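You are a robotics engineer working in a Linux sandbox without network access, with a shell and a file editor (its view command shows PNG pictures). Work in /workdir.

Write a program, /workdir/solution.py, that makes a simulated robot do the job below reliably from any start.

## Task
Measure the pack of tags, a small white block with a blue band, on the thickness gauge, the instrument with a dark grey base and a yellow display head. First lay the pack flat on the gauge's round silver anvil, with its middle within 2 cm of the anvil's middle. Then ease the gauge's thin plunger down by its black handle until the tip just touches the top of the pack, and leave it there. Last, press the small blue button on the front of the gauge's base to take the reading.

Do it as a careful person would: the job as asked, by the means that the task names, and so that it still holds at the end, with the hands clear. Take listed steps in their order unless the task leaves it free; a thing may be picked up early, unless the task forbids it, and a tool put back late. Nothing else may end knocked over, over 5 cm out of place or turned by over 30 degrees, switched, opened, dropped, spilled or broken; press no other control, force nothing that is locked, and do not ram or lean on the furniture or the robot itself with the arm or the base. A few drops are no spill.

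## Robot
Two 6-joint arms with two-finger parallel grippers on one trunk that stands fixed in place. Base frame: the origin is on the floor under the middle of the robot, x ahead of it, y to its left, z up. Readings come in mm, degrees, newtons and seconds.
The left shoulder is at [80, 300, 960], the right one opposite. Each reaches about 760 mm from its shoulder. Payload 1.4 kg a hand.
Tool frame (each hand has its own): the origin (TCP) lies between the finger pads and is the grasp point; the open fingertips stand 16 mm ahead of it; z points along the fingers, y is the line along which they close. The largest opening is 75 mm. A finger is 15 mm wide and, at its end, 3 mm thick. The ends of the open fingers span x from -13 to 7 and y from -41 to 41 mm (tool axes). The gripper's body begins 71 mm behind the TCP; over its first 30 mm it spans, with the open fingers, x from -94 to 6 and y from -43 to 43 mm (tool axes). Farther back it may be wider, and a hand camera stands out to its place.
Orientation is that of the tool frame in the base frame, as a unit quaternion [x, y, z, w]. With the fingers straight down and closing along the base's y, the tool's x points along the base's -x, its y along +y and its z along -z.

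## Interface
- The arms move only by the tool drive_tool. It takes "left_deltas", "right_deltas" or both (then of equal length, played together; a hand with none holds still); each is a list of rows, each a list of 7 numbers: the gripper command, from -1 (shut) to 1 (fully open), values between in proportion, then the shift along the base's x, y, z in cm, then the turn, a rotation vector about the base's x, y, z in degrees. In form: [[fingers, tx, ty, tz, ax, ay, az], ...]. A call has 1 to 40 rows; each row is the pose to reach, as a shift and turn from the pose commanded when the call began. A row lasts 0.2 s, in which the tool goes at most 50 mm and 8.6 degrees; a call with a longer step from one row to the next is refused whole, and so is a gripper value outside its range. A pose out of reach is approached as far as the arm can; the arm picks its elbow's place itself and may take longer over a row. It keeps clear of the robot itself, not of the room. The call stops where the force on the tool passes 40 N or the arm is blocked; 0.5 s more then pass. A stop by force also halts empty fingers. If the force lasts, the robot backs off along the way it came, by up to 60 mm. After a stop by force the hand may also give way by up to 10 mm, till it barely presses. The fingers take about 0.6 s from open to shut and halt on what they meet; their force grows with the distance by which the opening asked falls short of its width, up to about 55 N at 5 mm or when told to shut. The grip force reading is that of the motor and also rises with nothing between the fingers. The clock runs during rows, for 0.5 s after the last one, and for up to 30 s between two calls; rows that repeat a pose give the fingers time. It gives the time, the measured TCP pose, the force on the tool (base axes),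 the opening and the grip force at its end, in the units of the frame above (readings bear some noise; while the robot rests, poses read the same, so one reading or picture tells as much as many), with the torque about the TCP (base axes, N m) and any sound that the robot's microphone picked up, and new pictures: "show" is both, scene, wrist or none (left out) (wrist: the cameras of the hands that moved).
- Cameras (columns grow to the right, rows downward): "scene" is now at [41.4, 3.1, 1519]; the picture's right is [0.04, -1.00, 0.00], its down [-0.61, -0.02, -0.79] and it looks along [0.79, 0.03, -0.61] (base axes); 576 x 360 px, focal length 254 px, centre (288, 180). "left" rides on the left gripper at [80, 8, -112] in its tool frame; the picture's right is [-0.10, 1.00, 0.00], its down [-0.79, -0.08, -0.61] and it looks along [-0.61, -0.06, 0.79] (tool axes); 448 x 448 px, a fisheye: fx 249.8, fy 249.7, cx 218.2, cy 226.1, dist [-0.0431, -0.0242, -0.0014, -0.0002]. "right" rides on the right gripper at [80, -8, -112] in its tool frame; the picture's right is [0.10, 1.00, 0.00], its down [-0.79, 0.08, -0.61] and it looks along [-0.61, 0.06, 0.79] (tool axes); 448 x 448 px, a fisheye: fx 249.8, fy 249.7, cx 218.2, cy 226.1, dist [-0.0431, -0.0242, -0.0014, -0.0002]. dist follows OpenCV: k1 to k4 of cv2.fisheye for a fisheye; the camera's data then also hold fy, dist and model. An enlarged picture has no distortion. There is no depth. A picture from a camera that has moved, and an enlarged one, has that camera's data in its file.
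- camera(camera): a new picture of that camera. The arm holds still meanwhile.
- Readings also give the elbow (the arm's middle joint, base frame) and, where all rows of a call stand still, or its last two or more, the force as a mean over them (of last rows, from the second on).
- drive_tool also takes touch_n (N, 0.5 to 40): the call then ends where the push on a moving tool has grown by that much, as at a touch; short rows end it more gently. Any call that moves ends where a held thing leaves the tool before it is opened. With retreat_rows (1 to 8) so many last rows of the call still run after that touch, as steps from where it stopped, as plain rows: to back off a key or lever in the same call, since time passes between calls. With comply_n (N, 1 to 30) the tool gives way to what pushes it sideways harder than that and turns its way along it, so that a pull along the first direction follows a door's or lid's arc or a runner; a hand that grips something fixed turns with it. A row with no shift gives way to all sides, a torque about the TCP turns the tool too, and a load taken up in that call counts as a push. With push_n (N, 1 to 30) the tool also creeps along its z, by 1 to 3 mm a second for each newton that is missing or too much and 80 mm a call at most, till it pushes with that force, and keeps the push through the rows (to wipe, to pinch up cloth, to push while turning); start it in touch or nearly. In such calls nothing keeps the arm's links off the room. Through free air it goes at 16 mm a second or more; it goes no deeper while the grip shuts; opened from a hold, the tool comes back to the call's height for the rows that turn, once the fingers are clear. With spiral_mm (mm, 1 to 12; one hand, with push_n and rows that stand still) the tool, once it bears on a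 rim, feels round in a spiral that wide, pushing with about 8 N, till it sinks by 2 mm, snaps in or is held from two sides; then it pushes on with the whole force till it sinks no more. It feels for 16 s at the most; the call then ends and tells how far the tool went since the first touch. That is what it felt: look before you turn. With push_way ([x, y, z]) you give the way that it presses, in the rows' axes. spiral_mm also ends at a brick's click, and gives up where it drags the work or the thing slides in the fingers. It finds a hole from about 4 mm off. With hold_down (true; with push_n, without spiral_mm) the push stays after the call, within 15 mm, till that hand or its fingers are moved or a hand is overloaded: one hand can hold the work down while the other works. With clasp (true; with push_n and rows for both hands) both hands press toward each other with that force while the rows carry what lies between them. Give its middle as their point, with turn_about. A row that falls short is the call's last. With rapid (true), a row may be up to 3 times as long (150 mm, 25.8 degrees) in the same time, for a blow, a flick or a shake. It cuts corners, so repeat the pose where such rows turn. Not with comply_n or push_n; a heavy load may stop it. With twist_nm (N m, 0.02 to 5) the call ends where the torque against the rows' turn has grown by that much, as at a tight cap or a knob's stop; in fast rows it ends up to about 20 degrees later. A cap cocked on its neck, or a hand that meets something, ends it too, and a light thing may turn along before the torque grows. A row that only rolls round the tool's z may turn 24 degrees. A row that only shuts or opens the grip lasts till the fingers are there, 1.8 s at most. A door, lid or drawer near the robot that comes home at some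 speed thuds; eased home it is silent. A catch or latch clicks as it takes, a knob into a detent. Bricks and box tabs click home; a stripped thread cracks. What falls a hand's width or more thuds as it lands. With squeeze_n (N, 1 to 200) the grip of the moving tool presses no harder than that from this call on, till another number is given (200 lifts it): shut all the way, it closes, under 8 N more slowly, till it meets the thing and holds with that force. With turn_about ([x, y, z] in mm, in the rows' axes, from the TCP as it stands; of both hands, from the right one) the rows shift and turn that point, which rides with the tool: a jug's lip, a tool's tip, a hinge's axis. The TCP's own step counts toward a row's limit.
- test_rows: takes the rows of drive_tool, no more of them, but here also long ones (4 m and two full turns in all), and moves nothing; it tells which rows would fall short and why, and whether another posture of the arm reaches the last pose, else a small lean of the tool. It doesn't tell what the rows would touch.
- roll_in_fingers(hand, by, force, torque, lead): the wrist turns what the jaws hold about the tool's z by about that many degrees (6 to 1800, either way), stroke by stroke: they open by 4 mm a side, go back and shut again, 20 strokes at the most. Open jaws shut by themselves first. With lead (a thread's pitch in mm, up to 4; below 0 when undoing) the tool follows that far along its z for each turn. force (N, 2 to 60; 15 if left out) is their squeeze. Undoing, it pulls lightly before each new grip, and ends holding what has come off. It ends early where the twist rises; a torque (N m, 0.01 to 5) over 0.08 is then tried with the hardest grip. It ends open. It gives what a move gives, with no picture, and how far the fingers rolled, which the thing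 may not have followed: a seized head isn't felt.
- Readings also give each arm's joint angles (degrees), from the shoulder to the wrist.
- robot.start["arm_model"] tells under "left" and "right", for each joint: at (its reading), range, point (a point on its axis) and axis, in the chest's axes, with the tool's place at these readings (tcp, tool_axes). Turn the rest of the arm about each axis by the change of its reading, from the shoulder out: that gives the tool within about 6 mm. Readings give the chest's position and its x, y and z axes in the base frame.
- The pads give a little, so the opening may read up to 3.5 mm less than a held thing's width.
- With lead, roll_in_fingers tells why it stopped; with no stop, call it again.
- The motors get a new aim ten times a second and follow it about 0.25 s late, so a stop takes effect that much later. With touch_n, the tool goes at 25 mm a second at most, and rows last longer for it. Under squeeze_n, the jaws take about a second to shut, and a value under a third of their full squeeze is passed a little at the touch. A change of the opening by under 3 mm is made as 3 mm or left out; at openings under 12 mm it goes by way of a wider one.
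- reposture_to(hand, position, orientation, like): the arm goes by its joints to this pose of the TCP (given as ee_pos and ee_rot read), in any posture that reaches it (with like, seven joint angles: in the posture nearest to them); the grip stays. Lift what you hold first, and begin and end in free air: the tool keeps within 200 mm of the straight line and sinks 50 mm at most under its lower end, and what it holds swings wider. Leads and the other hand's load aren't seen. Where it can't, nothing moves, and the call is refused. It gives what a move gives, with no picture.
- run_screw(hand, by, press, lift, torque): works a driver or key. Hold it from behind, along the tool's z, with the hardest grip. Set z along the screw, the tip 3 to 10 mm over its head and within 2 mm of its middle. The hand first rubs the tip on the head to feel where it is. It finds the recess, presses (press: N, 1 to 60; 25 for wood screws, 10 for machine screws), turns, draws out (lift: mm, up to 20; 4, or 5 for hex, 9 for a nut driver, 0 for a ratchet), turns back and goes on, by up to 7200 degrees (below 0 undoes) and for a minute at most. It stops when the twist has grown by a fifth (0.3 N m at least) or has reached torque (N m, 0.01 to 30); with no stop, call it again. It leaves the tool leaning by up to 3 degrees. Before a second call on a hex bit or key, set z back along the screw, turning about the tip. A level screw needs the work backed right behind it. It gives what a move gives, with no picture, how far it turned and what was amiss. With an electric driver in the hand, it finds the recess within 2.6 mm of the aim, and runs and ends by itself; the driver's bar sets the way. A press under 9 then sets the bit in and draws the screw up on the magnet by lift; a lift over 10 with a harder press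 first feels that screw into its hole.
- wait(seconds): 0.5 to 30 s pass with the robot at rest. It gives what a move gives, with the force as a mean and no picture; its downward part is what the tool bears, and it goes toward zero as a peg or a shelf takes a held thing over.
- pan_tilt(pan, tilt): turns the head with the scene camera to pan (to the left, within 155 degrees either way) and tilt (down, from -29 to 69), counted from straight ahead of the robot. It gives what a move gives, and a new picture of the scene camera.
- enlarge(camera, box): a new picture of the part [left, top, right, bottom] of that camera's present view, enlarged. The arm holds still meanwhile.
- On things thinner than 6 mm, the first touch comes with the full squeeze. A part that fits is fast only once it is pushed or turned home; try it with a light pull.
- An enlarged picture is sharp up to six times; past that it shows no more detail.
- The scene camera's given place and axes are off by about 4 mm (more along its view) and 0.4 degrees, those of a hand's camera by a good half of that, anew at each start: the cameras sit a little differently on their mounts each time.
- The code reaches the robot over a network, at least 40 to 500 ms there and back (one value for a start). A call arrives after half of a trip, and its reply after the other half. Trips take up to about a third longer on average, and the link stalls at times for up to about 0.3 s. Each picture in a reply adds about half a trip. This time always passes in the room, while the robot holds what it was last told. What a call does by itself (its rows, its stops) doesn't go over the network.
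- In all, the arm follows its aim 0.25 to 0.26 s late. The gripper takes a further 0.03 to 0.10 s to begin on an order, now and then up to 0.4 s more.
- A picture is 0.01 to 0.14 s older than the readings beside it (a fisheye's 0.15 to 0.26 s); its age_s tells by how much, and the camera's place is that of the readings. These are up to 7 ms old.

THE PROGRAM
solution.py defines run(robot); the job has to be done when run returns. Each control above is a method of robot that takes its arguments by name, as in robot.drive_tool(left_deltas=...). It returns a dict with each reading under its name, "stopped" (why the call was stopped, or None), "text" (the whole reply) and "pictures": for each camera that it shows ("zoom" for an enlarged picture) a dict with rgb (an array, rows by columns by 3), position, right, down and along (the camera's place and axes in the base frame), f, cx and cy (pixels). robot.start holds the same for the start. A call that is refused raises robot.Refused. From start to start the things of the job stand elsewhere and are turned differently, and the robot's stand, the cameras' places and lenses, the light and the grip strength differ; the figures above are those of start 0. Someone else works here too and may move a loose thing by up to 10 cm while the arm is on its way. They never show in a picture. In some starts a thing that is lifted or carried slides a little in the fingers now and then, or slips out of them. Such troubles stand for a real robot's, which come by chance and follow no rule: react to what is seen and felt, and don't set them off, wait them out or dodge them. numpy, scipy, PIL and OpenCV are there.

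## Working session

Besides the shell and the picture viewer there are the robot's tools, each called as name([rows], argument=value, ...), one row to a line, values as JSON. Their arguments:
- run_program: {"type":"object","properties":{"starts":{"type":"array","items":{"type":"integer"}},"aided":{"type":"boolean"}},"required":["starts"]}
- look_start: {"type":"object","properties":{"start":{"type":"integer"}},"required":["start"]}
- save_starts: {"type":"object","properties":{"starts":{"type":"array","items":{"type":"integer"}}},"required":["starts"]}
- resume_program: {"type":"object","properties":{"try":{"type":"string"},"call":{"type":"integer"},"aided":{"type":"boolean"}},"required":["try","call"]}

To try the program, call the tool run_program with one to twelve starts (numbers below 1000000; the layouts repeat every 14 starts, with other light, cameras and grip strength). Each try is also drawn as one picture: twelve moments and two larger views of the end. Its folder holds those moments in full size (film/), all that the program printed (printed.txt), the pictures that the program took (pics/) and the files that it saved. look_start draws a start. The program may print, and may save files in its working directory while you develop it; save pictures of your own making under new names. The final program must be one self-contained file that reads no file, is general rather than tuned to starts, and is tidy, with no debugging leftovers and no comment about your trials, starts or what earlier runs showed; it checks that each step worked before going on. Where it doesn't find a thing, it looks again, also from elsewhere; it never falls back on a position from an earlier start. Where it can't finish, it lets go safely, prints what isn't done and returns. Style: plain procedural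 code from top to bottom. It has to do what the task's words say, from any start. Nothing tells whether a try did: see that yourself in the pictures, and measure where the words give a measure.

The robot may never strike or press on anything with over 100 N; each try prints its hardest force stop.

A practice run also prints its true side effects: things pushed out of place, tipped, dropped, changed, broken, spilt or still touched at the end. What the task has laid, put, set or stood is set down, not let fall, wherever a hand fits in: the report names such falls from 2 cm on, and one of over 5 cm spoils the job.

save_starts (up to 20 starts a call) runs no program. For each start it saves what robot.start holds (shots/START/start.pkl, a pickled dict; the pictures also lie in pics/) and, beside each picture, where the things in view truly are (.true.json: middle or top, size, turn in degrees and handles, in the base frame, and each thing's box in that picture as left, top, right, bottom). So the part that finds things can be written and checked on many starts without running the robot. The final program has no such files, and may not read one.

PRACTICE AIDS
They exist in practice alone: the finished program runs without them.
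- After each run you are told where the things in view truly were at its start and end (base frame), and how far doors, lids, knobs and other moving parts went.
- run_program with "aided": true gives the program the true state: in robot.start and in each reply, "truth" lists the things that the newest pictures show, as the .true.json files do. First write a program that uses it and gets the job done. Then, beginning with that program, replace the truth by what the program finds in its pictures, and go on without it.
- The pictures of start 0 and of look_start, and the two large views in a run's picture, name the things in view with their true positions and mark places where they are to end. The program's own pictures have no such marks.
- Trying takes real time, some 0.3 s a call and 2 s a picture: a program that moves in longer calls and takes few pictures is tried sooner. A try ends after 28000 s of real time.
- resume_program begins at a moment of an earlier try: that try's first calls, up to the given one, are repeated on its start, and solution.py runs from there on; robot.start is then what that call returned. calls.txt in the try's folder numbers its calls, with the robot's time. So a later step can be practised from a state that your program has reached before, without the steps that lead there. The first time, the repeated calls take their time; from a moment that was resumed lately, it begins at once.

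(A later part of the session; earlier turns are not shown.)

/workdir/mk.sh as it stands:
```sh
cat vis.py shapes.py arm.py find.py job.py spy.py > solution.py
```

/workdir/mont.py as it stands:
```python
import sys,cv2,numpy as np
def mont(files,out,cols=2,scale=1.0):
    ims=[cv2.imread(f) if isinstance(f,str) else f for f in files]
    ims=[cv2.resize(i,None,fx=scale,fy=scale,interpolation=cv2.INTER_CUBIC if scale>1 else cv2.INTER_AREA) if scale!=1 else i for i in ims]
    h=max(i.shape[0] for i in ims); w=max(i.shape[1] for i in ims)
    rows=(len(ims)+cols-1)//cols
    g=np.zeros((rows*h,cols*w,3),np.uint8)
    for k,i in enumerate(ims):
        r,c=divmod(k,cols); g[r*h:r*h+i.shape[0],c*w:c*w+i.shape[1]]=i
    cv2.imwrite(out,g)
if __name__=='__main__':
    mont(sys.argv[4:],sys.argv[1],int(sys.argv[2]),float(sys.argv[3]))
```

```bash
cd /workdir && cat arm.py find.py
```

```text
# ---------------------------------------------------------------- the robot
#
# rig holds the robot, its latest readings and what is known of the scene. Each camera (and with it,
# its hand) is a little off in its own way, so rig['frame'] has a transform for each of them, from
# the base frame as it reads to the gauge's frame. All planning is done in the gauge's frame.

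CAMERAS = ('scene', 'left', 'right')
OPEN, HANDLE_GRIP, SHUT = 1.0, 0.3, -1.0
PACK_SQUEEZE, HANDLE_SQUEEZE = 28, 10


class Setback(Exception):
    """A step did not work."""


def note(rig, reply):
    rig['now'] = reply
    return reply


def tool_as_read(rig, hand):
    return pose(rig['now'][hand + '_ee_pos'], Rotation.from_quat(rig['now'][hand + '_ee_rot']).as_rotvec(degrees=True))


def tool_pose(rig, hand='right'):
    return rig['frame'][hand] @ tool_as_read(rig, hand)


def tool_force(rig):
    return rig['frame']['right'][:3, :3] @ rig['now']['right_wrist_force']


def rows_through(rig, hand, goals, pace):
    """Rows that lead from the present pose through the goals, by at most pace mm a row."""
    start = previous = tool_as_read(rig, hand)
    rows = []
    for goal in goals:
        goal = inv(rig['frame'][hand]) @ goal
        shift, turn = goal[:3, 3] - previous[:3, 3], turn_of(goal @ inv(previous))
        count = int(np.ceil(max(norm(shift) / pace, norm(turn) / 6, 1)))
        for share in np.arange(1, count + 1) / count:
            facing = pose(turn=share * turn) @ previous @ inv(start)
            rows.append([rig['grip'][hand], *(previous[:3, 3] + share * shift - start[:3, 3]) / 10, *turn_of(facing)])
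        previous = goal
    return [[float(v) for v in row] for row in rows]


def drive(rig, *goals, hand='right', pace=25.0, **options):
    """Move a hand through the goals."""
    rows = rows_through(rig, hand, goals, pace)
    while len(rows) > 39:
        pace *= 1.2
        rows = rows_through(rig, hand, goals, pace)
    reply = note(rig, rig['robot'].drive_tool(**{hand + '_deltas': rows + rows[-1:]}, **options))
    if reply['stopped']:
        raise Setback(f"the {hand} hand was stopped: {reply['stopped']}")


def set_grip(rig, grip, **options):
    rig['grip']['right'] = grip
    note(rig, rig['robot'].drive_tool(right_deltas=[[grip, 0, 0, 0, 0, 0, 0]] * 5, **options))
    return rig['now']['right_grip_width']


def open_gently(rig, grip):
    """Open the right hand slowly at first, so that what it held is not let fall."""
    steps = np.linspace(rig['now']['right_grip_width'] / 37.5 - 1, grip, 7)[1:]
    rig['grip']['right'] = grip
    note(rig, rig['robot'].drive_tool(right_deltas=[[float(step), 0, 0, 0, 0, 0, 0] for step in [*steps, grip]]))


def miss(rig, goal):
    """How far the right hand is from a pose: the shift (mm) and the angle (degrees) that are left."""
    here = tool_pose(rig)
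    return goal[:3, 3] - here[:3, 3], norm(turn_of(goal @ inv(here)))


def settle(rig, goal, within=1.5, tries=6, pace=10.0):
    """Creep up on a pose, against the joints' friction."""
    for _ in range(tries):
        shift, angle = miss(rig, goal)
        if norm(shift) < within and angle < within:
            break
        drive(rig, goal, pace=pace)


def stood_off(hand, offset):
    """A hand's pose shifted by (ahead, to the left, up), as its fingers are headed."""
    return pose(carry(pose(turn=(0, 0, heading_of(hand[:, 2]))), offset)) @ hand


def travel(rig, goal):
    """Take the right hand to a pose: above the gauge's base, and round the gauge's near front corner."""
    here = tool_pose(rig)
    start, end = [[stood_off(p, (15 - p[2, 3]) * np.array([-0.6, 0, 1]))] if p[2, 3] < 0 else [] for p in (here, goal)]
    corner = [CORNER] if (here[1, 3] > 100) != (goal[1, 3] > 100) else []
    for waypoint in (*start, *corner, *end, goal):
        drive(rig, waypoint)


def back_away(rig):
    """Draw the right hand back, level at first and then upward."""
    drive(rig, *[stood_off(tool_pose(rig), offset) for offset in ((-40, 0, 5), (-90, 0, 30))], pace=12)


def view_of(rig, camera, picture):
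    """A view whose camera is placed in the gauge's frame, with both hands in the way."""
    view = make_view(picture)
    view['camera'] = rig['frame'][camera] @ view['camera'] @ rig['mount'][camera]
    view['source'] = camera
    for hand in ('left', 'right'):
        view['hiders'] += moved(hand_shape(rig['now'][hand + '_grip_width']), tool_pose(rig, hand))
    return view


def snapshot(rig, camera):
    return view_of(rig, camera, rig['robot'].camera(camera=camera)['pictures'][camera])


def close_up(rig, view, point, radius):
    """An enlarged view round a point; view is one that the same camera took from where it is now."""
    height, width = view['maps'].shape[1:]
    half = max(view['f'] * radius / norm(point - view['camera'][:3, 3]), height / 12)
    middle = np.clip(project(view, point), half, np.array([width, height]) - half)
    box = np.clip(np.r_[middle - half, middle + half], 0, [width, height] * 2)
    reply = rig['robot'].enlarge(camera=view['source'], box=[int(v) for v in box])
    return view_of(rig, view['source'], reply['pictures']['zoom'])


def calibrate_mount(rig):
    """Find where the right hand's camera really sits from how it sees the open fingers."""
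    view = snapshot(rig, 'right')
    view['hiders'] = []
    tool, camera = tool_pose(rig), view['camera']
    fingers, found, expected = refine([view], FINGER_ENDS, tool, tool, camera, [2, 2, 3, 0.2, 0.2, 0.2],
                                      reaches=(8, 6, 6, 4, 3, 2, 1.5, 1.5))
    if (found < 0.45 * expected).any():
        return False
    rig['mount']['right'] = rig['mount']['right'] @ inv(camera) @ tool @ inv(fingers) @ camera
    return True


def sight_axes(view, point):
    """Axes at the camera with z toward a point."""
    axes = view['camera'].copy()
    swing = Rotation.align_vectors([point - axes[:3, 3]], [axes[:3, 2]])[0]
    axes[:3, :3] = swing.as_matrix() @ axes[:3, :3]
    return axes


def register(rig, view, doubt=3.0, pack=None):
    """Correct a camera's frame, and the view, by where the view shows the gauge. doubt: by how
    many degrees the camera may be off. Returns whether the gauge was seen well enough."""
    axes = sight_axes(view, np.zeros(3))
    blur = max(3, round(view['f'] / 110))
    step = np.degrees(1.5 * blur / view['f'])
    swings = step * np.arange(-np.ceil(doubt / step), np.ceil(doubt / step) + 1)
    depths = np.linspace(-0.06, 0.06, 7) * norm(axes[:3, 3])
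    candidates = nudged(np.eye(4), axes, grid(0, 0, depths, swings, swings, np.linspace(-0.5, 0.5, 5) * doubt))
    hands = view['hiders']
    view['hiders'] = hands + ([] if pack is None else moved(PACK[1:], pack))
    scores = coarse_scores(view, GAUGE, np.eye(4), candidates, blur)
    slack = np.array([2, 2, 2, 0.5, 0.5, 0.5]) * doubt
    fits = [refine([view], GAUGE, at_depth[np.argmax(marks)], np.eye(4), axes, slack, (6, 6, 4, 4, 3, 2, 1.5, 1.5))
            for at_depth, marks in zip(np.split(candidates, len(depths)), np.split(scores, len(depths)))]
    print('  fits', [round(f[1].sum()) for f in fits])  # DEV
    gauge, found, expected = max(fits, key=lambda fit: fit[1].sum() / (fit[2].sum() + 10))
    view['hiders'] = hands
    print('  reg', view['source'], round(found.sum()), round(expected.sum()), np.round(carry(inv(gauge), tool_pose(rig)[:3, 3]) - tool_pose(rig)[:3, 3], 1), np.round(turn_of(gauge), 1))  # DEV
    if found.sum() < max(40, 0.45 * expected.sum()):
        return False
    rig['frame'][view['source']] = inv(gauge) @ rig['frame'][view['source']]
    view['camera'] = inv(gauge) @ view['camera']
    view['hiders'] = moved(hands, inv(gauge))
    return True


# ---------------------------------------------------------------- finding the things

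def guess_gauge(view):
    """Likely poses of the gauge, best first, from the yellow patches that could be its head."""
    eye = view['camera'][:3, 3]
    guesses = []
    for direction, size in patches(view, YELLOW):
        best = (0, None)
        for distance, yaw in grid(np.arange(520, 960, 30), np.arange(-45, 46, 15)):
            head = eye + distance * direction
            if not (15 < size * distance < 90 and 1000 < head[2] < 1300):
                continue
            frame = pose(head, (0, 0, yaw)) @ pose(-HEAD)
            steps = np.arange(-24, 25, 8)
            candidates = nudged(frame, sight_axes(view, head), grid(steps, steps, 0, 0, 0, 0))
            scores = coarse_scores(view, GAUGE, frame, candidates, 2)
            best = max(best, (scores.max(), candidates[np.argmax(scores)]), key=lambda guess: guess[0])
        guesses.append(best)
    return [frame for score, frame in sorted(guesses, key=lambda guess: -guess[0]) if score > 0.12]


def support_under(place):
    """Height of what a thing rests on at this place."""
    if np.hypot(place[0], place[1]) < 26:
        return 0.0
    return BASE_Z if abs(place[0]) < 80 and -155 < place[1] < 85 else BENCH_Z


def pack_score(found, expected):
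    """How fully the pack's outline was found; the band counts most."""
    return (found / (expected + 2)) @ [0.65, 0.35]


def spot_pack(view, rests):
    """The pack's pose as it rests somewhere round the gauge, or None. rests: the turns that it may lie in."""
    eye = view['camera'][:3, 3]
    guesses = []
    for (direction, size), level, rest in itertools.product(patches(view, BLUE), (BENCH_Z, BASE_Z, 0.0), rests):
        half_height = abs(pose(turn=rest)[2, :3]) @ PACK_HALF
        distance = (level + half_height + 8 - eye[2]) / (direction[2] - 1e-9)
        place = eye + distance * direction
        if not (10 < size * distance < 60 and norm(place[:2] - [0, 100]) < 380):
            continue
        axes = pose([*place[:2], level + half_height], (0, 0, heading_of(direction)))
        places = carry(axes, grid(np.arange(-48, 49, 4), np.arange(-12, 13, 3), 0))
        places = places[[support_under(p) == level for p in places]]
        for yaw in range(0, 180, 15) if len(places) else ():
            turn = pose(turn=(0, 0, yaw)) @ pose(turn=rest)
            candidates = pose(places) @ turn
            scores = coarse_scores(view, PACK, pose(axes[:3, 3]) @ turn, candidates, max(2, round(2.5 * view['f'] / distance)))
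            guesses.append((scores.max(), candidates[np.argmax(scores)]))
    fits = [refine([view], PACK, frame, frame, pose(frame[:3, 3]), [12, 12, 2, 0.7, 0.7, 12], (6, 6, 4, 4, 3, 2, 1.5, 1.5))
            for _, frame in sorted(guesses, key=lambda guess: -guess[0])[:5]]
    frame, found, expected = max(fits, key=lambda fit: pack_score(*fit[1:]), default=(None, np.zeros(2), np.zeros(2)))
    print('  pack', view['source'], np.round(found), expected, round(pack_score(found, expected), 2), None if frame is None else (np.round(frame[:3, 3], 1), np.round(turn_of(frame), 1)))  # DEV
    return frame if pack_score(found, expected) > 0.55 else None


def find_gauge(rig):
    """Look round with the head until the gauge is found, and take its frame for all planning."""
    slack = [30, 30, 30, 0.4, 0.4, 8]
    for pan in (-12, 20, -45, 55):
        reply = note(rig, rig['robot'].pan_tilt(pan=pan, tilt=45))
        view = view_of(rig, 'scene', reply['pictures']['scene'])
        for guess in guess_gauge(view)[:3]:
            guess = refine([view], GAUGE, guess, guess, guess, slack, (4, 4, 3, 3, 2, 1.5))[0]
            zoom = close_up(rig, view, carry(guess, (0, -30, 60)), 230)
            gauge, found, expected = refine([zoom], GAUGE, guess, guess, guess, slack, (8, 8, 6, 6, 4, 3, 2, 1.5, 1.5))
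            print('  gauge', round(found.sum()), expected.sum(), np.round(gauge[:3, 3], 1), np.round(turn_of(gauge), 1))  # DEV
            if found.sum() > max(60, 0.45 * expected.sum()):
                rig['frame'] = {camera: inv(gauge) for camera in CAMERAS}
                return
    raise Setback('the gauge was not found')


def front_view(rig, point, radius=95):
    """A close view from the gauge's front, by the left hand's camera."""
    return close_up(rig, rig['front'], np.asarray(point, float), radius)


def hand_view(rig, pack=None, doubt=3.0):
    """What the right hand's camera sees; this also corrects where that hand is taken to be."""
    view = snapshot(rig, 'right')
    register(rig, view, doubt, pack)
    return view


def search_views(rig):
    """Views of the bench round the gauge, one after another and from different places."""
    scene = snapshot(rig, 'scene')
    yield close_up(rig, scene, np.array([-30.0, 130, -70]), 190)
    yield hand_view(rig)
    yield snapshot(rig, 'left')
    for place in ((-30, 320, -70), (130, 130, -70), (-30, -90, -70)):
        yield close_up(rig, scene, np.array(place, float), 190)


def find_pack(rig):
    for lookout in LOOKOUTS:
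        travel(rig, lookout)
        for view in search_views(rig):
            for rests in ([FLAT], [ON_SIDE, ON_END]):
                pack = spot_pack(view, rests)
                if pack is not None:
                    return pack
    raise Setback('the pack was not found')


def measure_pack(views, expected, slack):
    """The pack's pose near where it is expected, or None. It may have shifted along and turned
    about its own axes by about slack."""
    x, y, z, _, pitches, yaws = [np.arange(-2 * s, 2 * s + 1, 2 if k < 3 else 4) if s > 2 else 0 for k, s in enumerate(slack)]
    guesses = []
    for turn in grid(0, pitches, yaws):
        frame = expected @ pose(turn=turn)
        candidates = frame @ pose(grid(x, y, z))
        scores = sum(coarse_scores(view, PACK, frame, candidates, 3) for view in views)
        guesses.append((scores.max(), candidates[np.argmax(scores)]))
    fits = [refine(views, PACK, frame, expected, expected, slack)
            for _, frame in sorted(guesses, key=lambda guess: -guess[0])[:4]]
    frame, found, count = max(fits, key=lambda fit: pack_score(*fit[1:]))
    print('  meas', np.round(found), count, round(pack_score(found, count), 2), np.round(frame[:3, 3], 1), np.round(turn_of(frame), 1), 'diff', np.round((inv(expected) @ frame)[:3, 3], 1), np.round(turn_of(inv(expected) @ frame), 1))  # DEV
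    return frame if pack_score(found, count) > 0.45 else None


def pack_on_anvil(views):
    """The pack's pose if it lies flat on the anvil and near its middle, else None."""
    pack = measure_pack(views, pose((0, 0, PACK_HALF[2])), [9, 9, 2, 2, 2, 6])
    if pack is None or norm(pack[:2, 3]) > 17 or abs(pack[2, 3] - PACK_HALF[2]) > 4 or pack[2, 2] < 0.995:
        return None
    return pack


def plunger_drop(views):
    """How far down the plunger stands, or None."""
    candidates = pose(grid(0, 0, -np.arange(0, TIP_Z + 1, 1.5)))
    scores = sum(coarse_scores(view, PLUNGER, candidates[len(candidates) // 3], candidates, 2) for view in views)
    start = candidates[np.argmax(scores)]
    frame, found, expected = refine(views, PLUNGER, start, start, start, [1, 1, 4, 0.1, 0.1, 0.1], (3, 2, 1.5, 1.5))
    print('  plunger', np.round(found), expected, np.round(frame[:3, 3], 1))  # DEV
    return -frame[2, 3] if found[0] > max(15, 0.45 * expected[0]) else None
```

```bash
cd /workdir && cat job.py
```

```text
# ---------------------------------------------------------------- the pack

def upright(pack):
    """The pack as a box with z up and x pointing away from the robot: its pose and its half sizes."""
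    up = np.argmax(abs(pack[2, :3]))
    ahead = 0 if up else 1 + np.argmax(abs(pack[0, 1:3]))
    heading = (heading_of(pack[:, ahead]) + 70) % 180 - 70
    return pose(pack[:3, 3], (0, 0, heading)), PACK_HALF[[ahead, 3 - up - ahead, up]]


def lies_flat(pack):
    return abs(pack[2, 2]) > 0.9


def holding_pack(rig):
    return abs(rig['now']['right_grip_width'] - 2 * PACK_HALF[1]) < 5


def roomiest(rig, pack, hands, need):
    """Of poses for the open hand round the pack, the first with ample room or else the one with most.
    Room counts to the gauge, the pack and the end of the arm's reach; None where it is under need (mm)."""
    best = None
    for hand in hands:
        stretch = norm(carry(inv(rig['frame']['right']) @ hand, WRIST) - SHOULDER)
        room = min(8, ARM_LENGTH - stretch, clearance(moved(OPEN_HAND, hand), moved(PACK[1:], pack)))
        for offset in [(0, 0, 0), *STAND_OFFS]:
            if room > need:
                room = min(room, clearance(moved(OPEN_HAND, stood_off(hand, offset)), GAUGE + PLUNGER))
        if room > need and -35 < heading_of(hand[:, 2]) < 65:
            best, need = hand, room + 0.3
    if best is not None: dev0('room', round(need - 0.3, 1), 'at', np.round((inv(upright(pack)[0]) @ best)[:3, 3]), round(heading_of((inv(upright(pack)[0]) @ best)[:, 2])), round(np.degrees(np.arccos(-best[2, 2]))))  # DEV
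    return best


def plan_grip(rig, pack):
    """The hand's pose for gripping the pack, and whether that grip can lay it on the anvil.
    Where there is no room for such a grip, the fingertips take the pack by its top."""
    box, (length, width, height) = upright(pack)
    if lies_flat(pack):
        hand = roomiest(rig, pack, [box @ pose(GRASP[:3, 3] + [0, aside, 0], (0, 0, skew)) @ pose(-GRASP[:3, 3]) @ GRASP
                                    for skew, aside in grid((0, -5, 5, -10, 10), (0, 3))], 3.5)
        if hand is not None:
            return hand, True
    choices = grid((0, -8, 8, -16, 16, -24, 24), (45, 38, 55), np.arange(15 - length, 12, 13), np.arange(0, 35 - width, 2))
    hand = roomiest(rig, pack, [box @ aimed((along, aside, height - 12), skew, tilt, FINGERTIP)
                                for skew, tilt, along, aside in choices], -3)
    if hand is None:
        raise Setback('the pack lies where the hand cannot get at it')
    return hand, False


def look_from_near(rig, pack):
    """The pack as the right hand's camera sees it now, even if it has been moved."""
    view = hand_view(rig)
    spotted = spot_pack(view, [FLAT] if lies_flat(pack) else [ON_SIDE, ON_END])
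    guess = pack if spotted is None else spotted
    slack = [6, 4, 2, 0.7, 0.7, 5] if lies_flat(pack) else [2] * 6
    pack = measure_pack([close_up(rig, view, guess[:3, 3], 75)], guess, slack)
    if pack is None:
        raise Setback('the pack is not where it was seen')
    return pack


def approach_pack(rig, pack):
    """Bring the open hand over the pack, looking again on the way, and return the pack's pose."""
    rig['grip']['right'] = OPEN
    stage = 0
    for _ in range(8):
        goal = stood_off(plan_grip(rig, pack)[0], STAND_OFFS[stage])
        if stage == 0:
            travel(rig, goal)
        else:
            settle(rig, goal, within=4, tries=3, pace=15)
        before, pack = pack, look_from_near(rig, pack)
        stage = stage + 1 if norm(pack[:3, 3] - before[:3, 3]) < 20 else 0
        if stage == len(STAND_OFFS):
            return pack
    raise Setback('the pack does not stay in one place')


def grip_pack(rig, pack, hand, outward=0):
    """Lower the hand round the pack, sweep it outward by so many mm and shut it.
    Returns the pack's box, now in line with the fingers."""
    box, half = upright(pack)
    settle(rig, stood_off(hand, (-4, 0, 18)), within=2, tries=4)
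    dev(rig, 'over', miss(rig, stood_off(hand, (-4, 0, 18))))  # DEV
    settle(rig, hand, within=2, tries=4, pace=6)
    dev(rig, 'in', miss(rig, hand))  # DEV
    beside = carry(inv(box), tool_pose(rig)[:3, 3])
    settle(rig, pose((0, outward, 0)) @ hand, within=4, tries=2, pace=4)
    width = set_grip(rig, SHUT, squeeze_n=PACK_SQUEEZE)
    dev(rig, 'shut', miss(rig, hand))  # DEV
    if abs(width - 2 * half[1]) > 5:
        raise Setback('the fingers did not close on the pack')
    hand = tool_pose(rig)
    return pose([*hand[:2, 3], box[2, 3]], (0, 0, heading_of(hand[:, 2]))) @ pose((-beside[0], 0, 0))


def tug_pack(rig, pack, hand):
    """Draw the pack away from the gauge and toward the robot, straighten it and let it go."""
    clear_x, clear_y = CLEAR_SPOTS[support_under(pack[:3, 3])]
    box = grip_pack(rig, pack, hand, outward=np.clip(clear_y - pack[1, 3], 0, 25))
    held, level = inv(tool_pose(rig)) @ box, box[2, 3]
    settle(rig, pose((clear_x, clear_y, level + 4)) @ inv(held), within=6, tries=2, pace=8)
    dev(rig, 'tug')  # DEV
    hand_view(rig)
    settle(rig, pose((clear_x, clear_y, level)) @ inv(held), within=3, tries=3, pace=6)
    dev(rig, 'tug')  # DEV
    release(rig)


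def tip_pack(rig, pack):
    """Lay a pack that stands on an edge flat, by a push of the shut fingers near its top."""
    way = pack[:3, 2] * np.sign(pack[0, 2] + pack[1, 2])
    start = aimed(pack[:3, 3] - 32 * way + [0, 0, upright(pack)[1][2] - 16], 0, 48, FINGERTIP)
    rig['grip']['right'] = SHUT
    settle(rig, stood_off(start, (-10, 0, 45)), within=4, tries=3)
    settle(rig, start, within=3, tries=3, pace=6)
    drive(rig, pose(55 * way) @ start, pace=4, show='wrist')
    dev(rig, 'tipped')  # DEV


def check_held(rig):
    """See how the pack sits in the fingers now."""
    if not holding_pack(rig):
        raise Setback('the pack has left the fingers')
    hand_view(rig, tool_pose(rig) @ rig['held'])
    expected = tool_pose(rig) @ rig['held']
    pack = measure_pack([front_view(rig, expected[:3, 3])], expected, [10, 0.5, 10, 0.5, 12, 0.5])
    dev(rig, 'held')  # DEV
    if pack is None:
        raise Setback('the pack is not seen in the fingers')
    rig['held'] = inv(tool_pose(rig)) @ pack


def release(rig):
    """Open the right hand if it holds something, and draw it back."""
    width = rig['now']['right_grip_width']
    if rig['grip']['right'] == SHUT and width > 4:
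        open_gently(rig, min(OPEN, (width + 25) / 37.5 - 1))
    rig['held'] = None
    dev(rig, 'opened')  # DEV
    back_away(rig)


def carry_way(pack):
    """Poses that lead a pack from where it lies to the front of the anvil, low over what is under it."""
    if pack[2, 3] < BASE_Z:
        return [pose((0, 0, -2 - pack[2, 3])) @ pack @ pose((-25, 0, 0)), pose((-25, 85, 12))]
    return [pose((0, 0, 24 - pack[2, 3])) @ pack]


def put_on_anvil(rig, home):
    """Carry the gripped pack in from the gauge's front, between anvil and plunger, and set it down.
    rig['held'] is its pose in the tool's frame meanwhile."""
    rig['held'], rig['taken from'] = inv(tool_pose(rig)) @ home, home
    for pack in carry_way(home):
        settle(rig, pack @ inv(rig['held']), within=6, tries=3, pace=12)
        dev(rig, 'carried', miss(rig, pack @ inv(rig['held'])))  # DEV
    for place, within in (((-15, 64, 25), 4), ((REST_X, 32, 24), 4), ((REST_X, 0, 22), 3), ((REST_X, 0, 15.5), 1.5)):
        check_held(rig)
        goal = pose(place) @ inv(rig['held'])
        room = clearance(moved(hand_shape(54), goal), GAUGE + PLUNGER)
        if room < 2:
            raise Setback('the pack has slid too far in the fingers')
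        settle(rig, goal, within, pace=6)
        dev(rig, 'settled', miss(rig, goal), room)  # DEV
    check_held(rig)
    pack = tool_pose(rig) @ rig['held']
    if norm(pack[:2, 3]) > 15 or pack[2, 3] > PACK_HALF[2] + 8:
        raise Setback('the pack did not get onto the anvil')
    rig['done'] = 1
    release(rig)


def lay_pack(rig):
    """Lay the pack on the anvil; where it lies badly for that, only bring it to lie better."""
    pack = approach_pack(rig, find_pack(rig))
    hand, direct = plan_grip(rig, pack)
    if direct:
        put_on_anvil(rig, grip_pack(rig, pack, hand))
        return
    if not lies_flat(pack) and norm(pack[:2, 3] - CLEAR_SPOTS[support_under(pack[:3, 3])]) < 20:
        tip_pack(rig, pack)
    else:
        tug_pack(rig, pack, hand)
    travel(rig, LOOKOUTS[0])


# ---------------------------------------------------------------- the plunger and the button

def handle_pose(drop, back=0.0):
    """The right hand on its side, one finger over and one under the plunger's handle."""
    return aimed((-4, 22, HANDLE_Z - drop), -20, 90, (0, 0, back)) @ pose(turn=(0, 0, 90))


def move_plunger(rig, drop, goal, pack=None):
    """Take the plunger by its handle from drop to where it stops, near goal. It falls when it is
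    left alone on the way, so it is held all along."""
    rig['grip']['right'] = HANDLE_GRIP
    travel(rig, handle_pose(drop, 110))
    drop = plunger_drop([hand_view(rig, pack, doubt=5), front_view(rig, (0, 10, 100))])
    if drop is None:
        raise Setback('the plunger is not seen')
    for back in (50, 20, 0):
        drive(rig, handle_pose(drop - 1, back), pace=10)
        hand_view(rig, pack)
        settle(rig, handle_pose(drop - 1, back), within=4 if back else 2)
        dev(rig, 'handle', miss(rig, handle_pose(drop - 1, back)))  # DEV
    if not 8 < set_grip(rig, SHUT, squeeze_n=HANDLE_SQUEEZE) < 16:
        raise Setback("the fingers did not close on the plunger's handle")
    way, start = np.sign(drop - goal), tool_pose(rig)
    for _ in range(12 + int(abs(goal - drop) / 2)):
        before = tool_pose(rig)
        drive(rig, pose((0, 0, 3 * way)) @ before, pace=1)
        step, gone = [way * (tool_pose(rig) - earlier)[2, 3] for earlier in (before, start)]
        dev(rig, 'down', gone)  # DEV
        if gone > abs(goal - drop) - 3 and step < 0.7:
            break
    open_gently(rig, HANDLE_GRIP)
    drive(rig, tool_pose(rig) @ pose((0, 0, -110)), pace=12)


def button_pose(off):
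    """The flank of the shut fingers, off mm in front of the button."""
    return aimed(BUTTON + [0, off, 0], -22, 50, (-3, -4.5, 5))


def press_button(rig, pack):
    """Press the button, a little deeper each time, until it is heard to click."""
    rig['grip']['right'] = SHUT
    clear_of_button = pose((-35, 0, 35)) @ button_pose(35)
    travel(rig, clear_of_button)
    hand_view(rig, pack, doubt=5)
    for off in (22, 9):
        drive(rig, button_pose(off), pace=10)
        hand_view(rig, pack)
        settle(rig, button_pose(off), within=2.5)
        dev(rig, 'button', miss(rig, button_pose(off)))  # DEV
    for presses in range(1, 13):
        drive(rig, button_pose(-min(3 + presses, 9)), pace=4)
        dev(rig, 'press', miss(rig, button_pose(0)))  # DEV
        rig['clicked'] = 'click' in str(rig['now'].get('heard'))
        if rig['clicked']:
            break
    drive(rig, pose((-6, 20, 6)) @ tool_pose(rig), clear_of_button, pace=10)
    dev(rig, 'off', miss(rig, clear_of_button))  # DEV
    travel(rig, LOOKOUTS[0])


# ---------------------------------------------------------------- the job

STEPS = ('laying the pack on the anvil', 'easing the plunger down', 'pressing the button')


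def get_ready(rig):
    """Find the gauge, post the left hand's camera in front of it and tie both hands' cameras to it."""
    calibrate_mount(rig)
    drive(rig, aimed(tool_pose(rig)[:3, 3] + [-30, -40, 70], 0, 35))
    find_gauge(rig)
    drive(rig, aimed(tool_pose(rig, 'left')[:3, 3] + [0, 0, 130], -20, 35), LEFT_POST, hand='left')
    rig['front'] = snapshot(rig, 'left')
    if not register(rig, rig['front'], 9):
        raise Setback('the left camera does not see the gauge')
    register(rig, front_view(rig, (-15, 0, 70), 175))
    rig['front'] = snapshot(rig, 'left')
    for lookout in LOOKOUTS:
        travel(rig, lookout)
        if register(rig, snapshot(rig, 'right'), 9):
            return
    raise Setback('the right camera does not see the gauge')


def look_over(rig):
    """The pack's pose if it is on the anvil, else None, and how far down the plunger stands.
    What should be there and is not seen is looked for from other places too."""
    for lookout in (None, *LOOKOUTS):
        if lookout is not None:
            travel(rig, lookout)
        side = hand_view(rig)
        pack = pack_on_anvil([side, front_view(rig, (0, 0, 15))])
        drop = plunger_drop([side, front_view(rig, (0, 10, 100))])
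        dev(rig, 'state', pack is not None, drop)  # DEV
        if drop is not None and (pack is not None or rig['done'] == 0):
            break
    if drop is None:
        raise Setback('the plunger is not seen')
    return pack, drop


def next_step(rig):
    """Look at how things stand, and do the first step that is not done yet."""
    pack, drop = look_over(rig)
    rig['done'] = 0 if pack is None else 1 if drop < TOUCH_DROP - 2 else 3 if rig['clicked'] else 2
    rig['clicked'] = rig['done'] == 3
    if rig['done'] == 0 and drop > 4:
        move_plunger(rig, drop, 0)
    elif rig['done'] == 0:
        lay_pack(rig)
    elif rig['done'] == 1:
        move_plunger(rig, drop, TOUCH_DROP, pack)
    elif rig['done'] == 2:
        press_button(rig, pack)


def put_back(rig):
    """Lower the pack that the right hand holds onto the place that it was taken from."""
    home = rig['taken from']
    way = [pose((0, 0, 5)) @ tool_pose(rig) @ rig['held'], *carry_way(home)[::-1]]
    drive(rig, *[pack @ inv(rig['held']) for pack in way], pace=12)
    hand_view(rig)
    settle(rig, pose((0, 0, 1)) @ home @ inv(rig['held']), within=3, pace=6)


def let_go(rig):
    """Set down what the right hand holds, open that hand and take it away."""
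    if rig['held'] is not None and holding_pack(rig):
        attempt(rig, put_back)
    attempt(rig, release)
    attempt(rig, travel, LOOKOUTS[0])


def attempt(rig, step, *arguments):
    """Do a step, and tell whether it went through."""
    try:
        step(rig, *arguments)
    except (Setback, rig['robot'].Refused) as trouble:
        print('Setback:', trouble)
        return False
    return True


def run(robot):
    rig = dict(robot=robot, now=robot.start, grip=dict(left=OPEN, right=OPEN), held=None, done=0, clicked=False,
               frame={camera: np.eye(4) for camera in CAMERAS}, mount={camera: np.eye(4) for camera in CAMERAS})
    if attempt(rig, get_ready):
        for _ in range(12):
            if not attempt(rig, next_step):
                let_go(rig)
            if rig['done'] == len(STEPS):
                break
        close_up(rig, rig['front'], HEAD, 60)  # DEV
    left = STEPS[rig['done']:]
    print('Not done: ' + '; '.join(left) if left else 'The reading is taken.')
```

```bash
cd /workdir && sh mk.sh && grep -c HACK solution.py; cat spy.py; cat hack.py; cat replay.py
```

```text
0


import pickle as _pickle, traceback as _tb
class _Spy:
    def __init__(s, r): s._r = r; s.start = r.start; s.Refused = r.Refused; s.log = [('start', {}, r.start)]; s.truth = {}; s._t(r.start)
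    def _t(s, r):
        for t in r.get('truth') or []: s.truth[t['name']] = t
    def __getattr__(s, n):
        def f(**k):
            r = getattr(s._r, n)(**k); s.log.append((n, k, r)); s._t(r); return r
        return f
np.set_printoptions(precision=1, suppress=True, linewidth=220)
def dev0(*a): print('  ', *a)
def dev(rig, tag, *a):
    r = rig['robot']; t = r.truth; n = rig['now']; x = ''
    if 'thickness gauge anvil' in t and 'blank tag pack' in t:
        p = t['blank tag pack']
        x = f"| pack {np.array(p['centre']) - t['thickness gauge anvil']['top']} {p['yaw']} {p['tilt']} pl {t.get('thickness gauge plunger', {}).get('now')} bt {t.get('thickness gauge read button', {}).get('now')}"
    fm = lambda v: ' '.join(fm(u) for u in v) if isinstance(v, tuple) else f'{v:.1f}' if isinstance(v, float) else str(v)
    print(f'#{len(r.log) - 1}', tag, fm(a), 'F', tool_force(rig), 'w', n['right_grip_width'], n['stopped'] or '', [l[:90] for l in n['text'].split('\n') if 'heard' in l or 'reach' in l] or '', x)
_run = run
def run(robot):
    import contextlib
    s = _Spy(robot)
    try:
        with open('dev.txt', 'w') as f, contextlib.redirect_stdout(f): _run(s)
    finally: print(*[l for l in open('dev.txt') if l.startswith(('Not', 'Setb'))]); _pickle.dump(s.log, open('log.pkl', 'wb'))

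DROPS = {-28: (-25, 118, 2), -131: (-25, 92, 10), -55: (-15, 64, 25), -73: (-8, 42, 24), -67: (-6, 25, 24)}
_put, _n = put_on_anvil, [0]
def put_on_anvil(rig, home):
    _n[0] += 1
    if _n[0] > 1: return _put(rig, home)
    y = [t for t in rig['robot'].start['truth'] if 'pack' in t['name']][0]['centre'][1]
    at = DROPS[round(y)]
    rig['held'], rig['taken from'] = inv(tool_pose(rig)) @ home, home
    way = carry_way(home)[:1] + ([pose((-25, 85, 15))] if at[1] < 80 else []) + [pose(at)]
    for pack in way: settle(rig, pack @ inv(rig['held']), within=4, tries=3, pace=12); hand_view(rig)
    for sq in (3, 1):
        set_grip(rig, SHUT, squeeze_n=sq); dev(rig, 'weak', sq)
    set_grip(rig, 0.6); front_view(rig, at); dev(rig, 'HACK')
    rig['grip']['right'] = SHUT; rig['held'] = None
    raise Setback('hack')
# replays a run's log through the present sources; collects overlays of the fits
import pickle,glob,sys,time
from mont import mont
for f in ('vis','shapes','arm','find','job'): exec(open(f+'.py').read())
exec(open('spy.py').read().split('_run = run')[0])
def draw(view,parts,frame,txt=None,s=1.0,crop=None):
    im=np.ascontiguousarray(view['rgb'][...,::-1]); o=np.zeros(2)
    if crop is not None and frame is not None:
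        c=project(view,frame[:3,3]); h=max(20,int(view['f']*crop/norm(frame[:3,3]-view['camera'][:3,3])))
        o=np.maximum(np.rint(c-h),0).astype(int); im=im[o[1]:o[1]+2*h,o[0]:o[0]+2*h]; s=448/(2*h)
    else: s=448/im.shape[1]
    im=cv2.resize(im,None,fx=s,fy=s,interpolation=cv2.INTER_CUBIC)
    if frame is not None:
        pts,n,t,_=outline(view,parts,frame,4); px=project(view,carry(frame,pts))
        if len(px):
            off,st=find_edges(view,px,n,t,1.5)
            for p,f_,q in zip(px,off,st):
                cv2.circle(im,tuple(np.rint(((p-o+.5)*s-.5)*16).astype(int)),16,(0,255,0) if abs(f_)<1.2 and q>.4 else (0,0,255),-1,cv2.LINE_AA,4)
    if view['source']!='scene': im=np.ascontiguousarray(im[::-1,::-1])
    if txt: cv2.putText(im,txt,(4,16),0,.55,(255,0,255),2)
    return im
class End(Exception): pass
class Mock:
    Refused=End
    def __init__(s,L): s.L=L; s.i=0; s.start=L[0][2]
    def __getattr__(s,n):
        def f(**k):
            j=s.i+1
            while j<len(s.L) and s.L[j][0]!=n and s.L[j][0]=='drive_tool': j+=1
            if j>=len(s.L): raise End()
            if s.L[j][0]!=n:
                if n=='drive_tool': return [l for l in s.L[:j] if 'right_ee_pos' in l[2]][-1][2]
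                raise End(f'{j} {n} {s.L[j][0]}')
            s.i=j; return s.L[j][2]
        return f
CALLS=[]
def hook(name):
    fn=globals()[name]
    def g(*a,**k):
        r=fn(*a,**k); CALLS.append((name,SP._r.i,a,r)); return r
    globals()[name]=g
for n_ in ('spot_pack','measure_pack','register','plunger_drop'): hook(n_)
def replay(d):
    global SP
    L=pickle.load(open(glob.glob('runs/'+d+'*')[0]+'/log.pkl','rb')); SP=_Spy(Mock(L)); CALLS.clear()
    try: run(SP)
    except End as e: print('end',e)
    return L
```

run_program(starts=[100,101,102,103,104,105,106,107])

```text
start 100: the program ran to its end; ended at 176 s after 116 calls; force stops 0; side effects: none; picture: runs/017_start100/film.png
truly, at the start (base frame, mm): blank tag pack middle [610.0, -18.0, 875.0], turned -180.0 degrees; thickness gauge anvil top [670.0, -175.0, 950.0], turned 90.0 degrees; thickness gauge plunger middle [670.0, -166.0, 1066.0], slid to 0.1 (shut 0.0, open 50.0); thickness gauge read button middle [630.0, -83.0, 891.0], slid to -0.0 (shut 0.0, open 3.0); tool unit top drawer middle [750.0, 139.0, 728.0], slid to 0.0 (shut 0.0, open 408.0)
truly, at the end (base frame, mm): blank tag pack middle [663.0, -179.0, 965.0], turned 179.0 degrees; thickness gauge anvil top [670.0, -175.0, 950.0], turned 90.0 degrees; thickness gauge plunger middle [670.0, -166.0, 1046.0], slid to 20.0 (shut 0.0, open 50.0); thickness gauge read button middle [630.0, -83.0, 891.0], slid to -0.0 (shut 0.0, open 3.0); tool unit top drawer middle [750.0, 139.0, 728.0], slid to 0.0 (shut 0.0, open 408.0); wafer tweezers middle [915.0, 16.0, 864.0], turned 110.0 degrees; spray bottle middle [865.0, -380.0, 995.0], turned 180.0 degrees
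truly, parts that move: thickness gauge plunger slides from 0 (shut) to 50 (open) mm: 0.1 at the start, 0.1 to 20 on the way, 20 at the end; thickness gauge read button slides from 0 (shut) to 3 (open) mm: -0 at the start, -0 to 2.6 on the way, -0 at the end; tool unit top drawer slides from 0 (shut) to 408 (open) mm: 0 at the start, 0 to 0 on the way, 0 at the end; tool unit third drawer slides from 0 (shut) to 408 (open) mm: 0 at the start, 0 to 0 on the way, 0 at the end; second spray bottle trigger turns from 0 (shut) to 20 (open) degrees: -0 at the start, -0 to -0 on the way, -0 at the end

start 101: the program ran to its end; ended at 171 s after 113 calls; force stops 0; side effects: none; picture: runs/017_start101/film.png
truly, at the start (base frame, mm): blank tag pack middle [526.0, -131.0, 875.0], turned -180.0 degrees; thickness gauge anvil top [620.0, -275.0, 950.0], turned 90.0 degrees; thickness gauge plunger middle [620.0, -266.0, 1066.0], slid to 0.1 (shut 0.0, open 50.0); thickness gauge read button middle [580.0, -183.0, 891.0], slid to -0.0 (shut 0.0, open 3.0); wafer carrier middle [790.0, -277.0, 867.0], turned 170.0 degrees; tool unit top drawer middle [700.0, 39.0, 728.0], slid to 0.0 (shut 0.0, open 408.0); spray bottle middle [771.0, -537.0, 995.0], turned 180.0 degrees
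truly, at the end (base frame, mm): blank tag pack middle [612.0, -277.0, 965.0], turned 180.0 degrees; thickness gauge anvil top [620.0, -275.0, 950.0], turned 90.0 degrees; thickness gauge plunger middle [620.0, -266.0, 1046.0], slid to 20.0 (shut 0.0, open 50.0); thickness gauge read button middle [580.0, -183.0, 891.0], slid to -0.0 (shut 0.0, open 3.0); tool unit top drawer middle [700.0, 39.0, 728.0], slid to 0.0 (shut 0.0, open 408.0); wafer carrier middle [790.0, -277.0, 867.0], turned 170.0 degrees; wafer tweezers middle [820.0, -141.0, 864.0], turned 110.0 degrees; chip tray middle [770.0, -467.0, 864.0], turned 175.0 degrees; spray bottle middle [771.0, -537.0, 995.0], turned 180.0 degrees
truly, parts that move: thickness gauge plunger slides from 0 (shut) to 50 (open) mm: 0.1 at the start, 0 to 20 on the way, 20 at the end; thickness gauge read button slides from 0 (shut) to 3 (open) mm: -0 at the start, -0 to 2.4 on the way, -0 at the end; tool unit top drawer slides from 0 (shut) to 408 (open) mm: 0 at the start, 0 to 0 on the way, 0 at the end; tool unit third drawer slides from 0 (shut) to 408 (open) mm: 0 at the start, 0 to 0 on the way, 0 at the end; second spray bottle trigger turns from 0 (shut) to 20 (open) degrees: -0 at the start, -0 to -0 on the way, -0 at the end

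start 102: the program ran to its end; ended at 151 s after 109 calls; force stops 0; side effects: none; picture: runs/017_start102/film.png
truly, at the start (base frame, mm): blank tag pack middle [490.0, -21.0, 875.0], turned 180.0 degrees; thickness gauge anvil top [620.0, -225.0, 950.0], turned 90.0 degrees; thickness gauge plunger middle [620.0, -216.0, 1066.0], slid to 0.1 (shut 0.0, open 50.0); thickness gauge read button middle [580.0, -133.0, 891.0], slid to -0.0 (shut 0.0, open 3.0); chip tray middle [770.0, -318.0, 864.0], turned 175.0 degrees; spray bottle middle [771.0, -388.0, 995.0], turned 180.0 degrees; tool unit top drawer middle [700.0, 89.0, 728.0], slid to 0.0 (shut 0.0, open 408.0); wafer carrier middle [790.0, -128.0, 867.0], turned 170.0 degrees
truly, at the end (base frame, mm): blank tag pack middle [613.0, -226.0, 965.0], turned 179.0 degrees; thickness gauge anvil top [620.0, -225.0, 950.0], turned 90.0 degrees; thickness gauge plunger middle [620.0, -216.0, 1046.0], slid to 20.0 (shut 0.0, open 50.0); thickness gauge read button middle [580.0, -133.0, 891.0], slid to -0.0 (shut 0.0, open 3.0); tool unit top drawer middle [700.0, 89.0, 728.0], slid to 0.0 (shut 0.0, open 408.0); wafer tweezers middle [820.0, 8.0, 864.0], turned 110.0 degrees; spray bottle middle [771.0, -388.0, 995.0], turned 180.0 degrees; chip tray middle [770.0, -318.0, 864.0], turned 175.0 degrees; wafer carrier middle [790.0, -128.0, 867.0], turned 170.0 degrees; second spray bottle trigger middle [807.0, -388.0, 1085.0], turned to -0.0 degrees (shut 0.0, open 20.0)
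truly, parts that move: thickness gauge plunger slides from 0 (shut) to 50 (open) mm: 0.1 at the start, 0.1 to 20 on the way, 20 at the end; thickness gauge read button slides from 0 (shut) to 3 (open) mm: -0 at the start, -0 to 2 on the way, -0 at the end; tool unit top drawer slides from 0 (shut) to 408 (open) mm: 0 at the start, 0 to 0 on the way, 0 at the end; second spray bottle trigger turns from 0 (shut) to 20 (open) degrees: -0 at the start, -0 to -0 on the way, -0 at the end; tool unit third drawer slides from 0 (shut) to 408 (open) mm: 0 at the start, 0 to 0 on the way, 0 at the end

start 103: the program ran to its end; ended at 139 s after 103 calls; force stops 0; side effects: none; picture: runs/017_start103/film.png
truly, at the start (base frame, mm): blank tag pack middle [504.0, -35.0, 875.0], turned -180.0 degrees; thickness gauge anvil top [620.0, -225.0, 950.0], turned 90.0 degrees; thickness gauge plunger middle [620.0, -216.0, 1066.0], slid to 0.1 (shut 0.0, open 50.0); thickness gauge read button middle [580.0, -133.0, 891.0], slid to -0.0 (shut 0.0, open 3.0); tool unit top drawer middle [700.0, 89.0, 728.0], slid to 0.0 (shut 0.0, open 408.0); chip tray middle [817.0, -360.0, 864.0], turned 175.0 degrees; spray bottle middle [817.0, -430.0, 995.0], turned 180.0 degrees
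truly, at the end (base frame, mm): blank tag pack middle [613.0, -226.0, 965.0], turned -180.0 degrees; thickness gauge anvil top [620.0, -225.0, 950.0], turned 90.0 degrees; thickness gauge plunger middle [620.0, -216.0, 1046.0], slid to 20.0 (shut 0.0, open 50.0); thickness gauge read button middle [580.0, -133.0, 891.0], slid to -0.0 (shut 0.0, open 3.0); tool unit top drawer middle [700.0, 89.0, 728.0], slid to 0.0 (shut 0.0, open 408.0); wafer tweezers middle [867.0, -34.0, 864.0], turned 110.0 degrees
truly, parts that move: thickness gauge plunger slides from 0 (shut) to 50 (open) mm: 0.1 at the start, 0.1 to 20 on the way, 20 at the end; thickness gauge read button slides from 0 (shut) to 3 (open) mm: -0 at the start, -0 to 3 on the way, -0 at the end; tool unit top drawer slides from 0 (shut) to 408 (open) mm: 0 at the start, 0 to 0 on the way, 0 at the end; tool unit third drawer slides from 0 (shut) to 408 (open) mm: 0 at the start, 0 to 0 on the way, 0 at the end; second spray bottle trigger turns from 0 (shut) to 20 (open) degrees: -0 at the start, -0 to -0 on the way, -0 at the end

start 104: the program ran to its end; ended at 141 s after 102 calls; force stops 0; side effects: none; picture: runs/017_start104/film.png
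truly, at the start (base frame, mm): blank tag pack middle [561.0, 42.0, 875.0], turned -180.0 degrees; thickness gauge anvil top [620.0, -175.0, 950.0], turned 90.0 degrees; thickness gauge plunger middle [620.0, -166.0, 1066.0], slid to 0.1 (shut 0.0, open 50.0); thickness gauge read button middle [580.0, -83.0, 891.0], slid to -0.0 (shut 0.0, open 3.0); tool unit top drawer middle [700.0, 139.0, 728.0], slid to 0.0 (shut 0.0, open 408.0); chip tray middle [770.0, -363.0, 864.0], turned 175.0 degrees; spray bottle middle [771.0, -433.0, 995.0], turned 180.0 degrees; wafer carrier middle [790.0, -173.0, 867.0], turned 170.0 degrees
truly, at the end (base frame, mm): blank tag pack middle [611.0, -176.0, 965.0], turned 180.0 degrees; thickness gauge anvil top [620.0, -175.0, 950.0], turned 90.0 degrees; thickness gauge plunger middle [620.0, -166.0, 1046.0], slid to 20.0 (shut 0.0, open 50.0); thickness gauge read button middle [580.0, -83.0, 891.0], slid to -0.0 (shut 0.0, open 3.0); tool unit top drawer middle [700.0, 139.0, 728.0], slid to 0.0 (shut 0.0, open 408.0); wafer carrier middle [790.0, -173.0, 867.0], turned 170.0 degrees; wafer tweezers middle [820.0, -37.0, 864.0], turned 110.0 degrees; chip tray middle [770.0, -363.0, 864.0], turned 175.0 degrees; spray bottle middle [771.0, -433.0, 995.0], turned 180.0 degrees
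truly, parts that move: thickness gauge plunger slides from 0 (shut) to 50 (open) mm: 0.1 at the start, 0.1 to 20 on the way, 20 at the end; thickness gauge read button slides from 0 (shut) to 3 (open) mm: -0 at the start, -0 to 2.3 on the way, -0 at the end; tool unit top drawer slides from 0 (shut) to 408 (open) mm: 0 at the start, 0 to 0 on the way, 0 at the end; tool unit third drawer slides from 0 (shut) to 408 (open) mm: 0 at the start, 0 to 0 on the way, 0 at the end; second spray bottle trigger turns from 0 (shut) to 20 (open) degrees: -0 at the start, -0 to -0 on the way, -0 at the end

start 105: the program ran to its end; ended at 176 s after 105 calls; force stops 0; side effects: none; picture: runs/017_start105/film.png
truly, at the start (base frame, mm): blank tag pack middle [580.0, -4.0, 875.0], turned -180.0 degrees; thickness gauge anvil top [620.0, -175.0, 950.0], turned 90.0 degrees; thickness gauge plunger middle [620.0, -166.0, 1066.0], slid to 0.1 (shut 0.0, open 50.0); thickness gauge read button middle [580.0, -83.0, 891.0], slid to -0.0 (shut 0.0, open 3.0); tool unit top drawer middle [700.0, 139.0, 728.0], slid to 0.0 (shut 0.0, open 408.0); chip tray middle [770.0, -248.0, 864.0], turned 175.0 degrees; spray bottle middle [773.0, -319.0, 996.0], turned 180.0 degrees
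truly, at the end (base frame, mm): blank tag pack middle [614.0, -174.0, 965.0], turned 178.0 degrees; thickness gauge anvil top [620.0, -175.0, 950.0], turned 90.0 degrees; thickness gauge plunger middle [620.0, -166.0, 1046.0], slid to 20.0 (shut 0.0, open 50.0); thickness gauge read button middle [580.0, -83.0, 891.0], slid to -0.0 (shut 0.0, open 3.0); tool unit top drawer middle [700.0, 139.0, 728.0], slid to 0.0 (shut 0.0, open 408.0); wafer tweezers middle [820.0, 78.0, 864.0], turned 110.0 degrees; spray bottle middle [773.0, -319.0, 996.0], turned 180.0 degrees; chip tray middle [770.0, -248.0, 864.0], turned 175.0 degrees; wafer carrier middle [790.0, -58.0, 867.0], turned 170.0 degrees; second spray bottle trigger middle [811.0, -320.0, 1085.0], turned to -0.0 degrees (shut 0.0, open 20.0)
truly, parts that move: thickness gauge plunger slides from 0 (shut) to 50 (open) mm: 0.1 at the start, 0.1 to 20 on the way, 20 at the end; thickness gauge read button slides from 0 (shut) to 3 (open) mm: -0 at the start, -0 to 2.9 on the way, -0 at the end; tool unit top drawer slides from 0 (shut) to 408 (open) mm: 0 at the start, 0 to 0 on the way, 0 at the end; second spray bottle trigger turns from 0 (shut) to 20 (open) degrees: -0 at the start, -0 to -0 on the way, -0 at the end; tool unit third drawer slides from 0 (shut) to 408 (open) mm: 0 at the start, 0 to 0 on the way, 0 at the end

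start 106: the program ran to its end; ended at 185 s after 104 calls; force stops 0; side effects: none; picture: runs/017_start106/film.png
truly, at the start (base frame, mm): blank tag pack middle [548.0, -17.0, 875.0], turned -180.0 degrees; thickness gauge anvil top [620.0, -225.0, 950.0], turned 90.0 degrees; thickness gauge plunger middle [620.0, -216.0, 1066.0], slid to 0.1 (shut 0.0, open 50.0); thickness gauge read button middle [580.0, -133.0, 891.0], slid to -0.0 (shut 0.0, open 3.0); tool unit top drawer middle [700.0, 89.0, 728.0], slid to 0.0 (shut 0.0, open 408.0); chip tray middle [808.0, -360.0, 864.0], turned 175.0 degrees; spray bottle middle [809.0, -430.0, 995.0], turned 180.0 degrees
truly, at the end (base frame, mm): blank tag pack middle [613.0, -225.0, 965.0], turned 179.0 degrees; thickness gauge anvil top [620.0, -225.0, 950.0], turned 90.0 degrees; thickness gauge plunger middle [620.0, -216.0, 1046.0], slid to 20.0 (shut 0.0, open 50.0); thickness gauge read button middle [580.0, -133.0, 891.0], slid to -0.0 (shut 0.0, open 3.0); tool unit top drawer middle [700.0, 89.0, 728.0], slid to 0.0 (shut 0.0, open 408.0); wafer tweezers middle [858.0, -34.0, 864.0], turned 110.0 degrees; spray bottle middle [809.0, -430.0, 995.0], turned 180.0 degrees; chip tray middle [808.0, -360.0, 864.0], turned 175.0 degrees
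truly, parts that move: thickness gauge plunger slides from 0 (shut) to 50 (open) mm: 0.1 at the start, 0 to 20 on the way, 20 at the end; thickness gauge read button slides from 0 (shut) to 3 (open) mm: -0 at the start, -0 to 2 on the way, -0 at the end; tool unit top drawer slides from 0 (shut) to 408 (open) mm: 0 at the start, 0 to 0 on the way, 0 at the end; tool unit third drawer slides from 0 (shut) to 408 (open) mm: 0 at the start, 0 to 0 on the way, 0 at the end; second spray bottle trigger turns from 0 (shut) to 20 (open) degrees: -0 at the start, -0 to -0 on the way, -0 at the end

start 107: the program ran to its end; ended at 159 s after 107 calls; force stops 0; side effects: none; picture: runs/017_start107/film.png
truly, at the start (base frame, mm): blank tag pack middle [535.0, -55.0, 875.0], turned -180.0 degrees; thickness gauge anvil top [620.0, -225.0, 950.0], turned 90.0 degrees; thickness gauge plunger middle [620.0, -216.0, 1066.0], slid to 0.1 (shut 0.0, open 50.0); thickness gauge read button middle [580.0, -133.0, 891.0], slid to -0.0 (shut 0.0, open 3.0); chip tray middle [770.0, -407.0, 864.0], turned 175.0 degrees; tool unit top drawer middle [700.0, 89.0, 728.0], slid to 0.0 (shut 0.0, open 408.0); wafer carrier middle [790.0, -217.0, 867.0], turned 170.0 degrees; spray bottle middle [771.0, -477.0, 995.0], turned 180.0 degrees
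truly, at the end (base frame, mm): blank tag pack middle [614.0, -226.0, 965.0], turned -179.0 degrees; thickness gauge anvil top [620.0, -225.0, 950.0], turned 90.0 degrees; thickness gauge plunger middle [620.0, -216.0, 1046.0], slid to 20.0 (shut 0.0, open 50.0); thickness gauge read button middle [580.0, -133.0, 891.0], slid to -0.0 (shut 0.0, open 3.0); tool unit top drawer middle [700.0, 89.0, 728.0], slid to 0.0 (shut 0.0, open 408.0); wafer carrier middle [790.0, -217.0, 867.0], turned 170.0 degrees; wafer tweezers middle [820.0, -81.0, 864.0], turned 110.0 degrees; chip tray middle [770.0, -407.0, 864.0], turned 175.0 degrees; spray bottle middle [771.0, -477.0, 995.0], turned 180.0 degrees
truly, parts that move: thickness gauge plunger slides from 0 (shut) to 50 (open) mm: 0.1 at the start, 0.1 to 20 on the way, 20 at the end; thickness gauge read button slides from 0 (shut) to 3 (open) mm: -0 at the start, -0 to 3 on the way, -0 at the end; tool unit top drawer slides from 0 (shut) to 408 (open) mm: 0 at the start, 0 to 0 on the way, 0 at the end; tool unit third drawer slides from 0 (shut) to 408 (open) mm: 0 at the start, 0 to 0 on the way, 0 at the end; second spray bottle trigger turns from 0 (shut) to 20 (open) degrees: -0 at the start, -0 to -0 on the way, -0 at the end
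```

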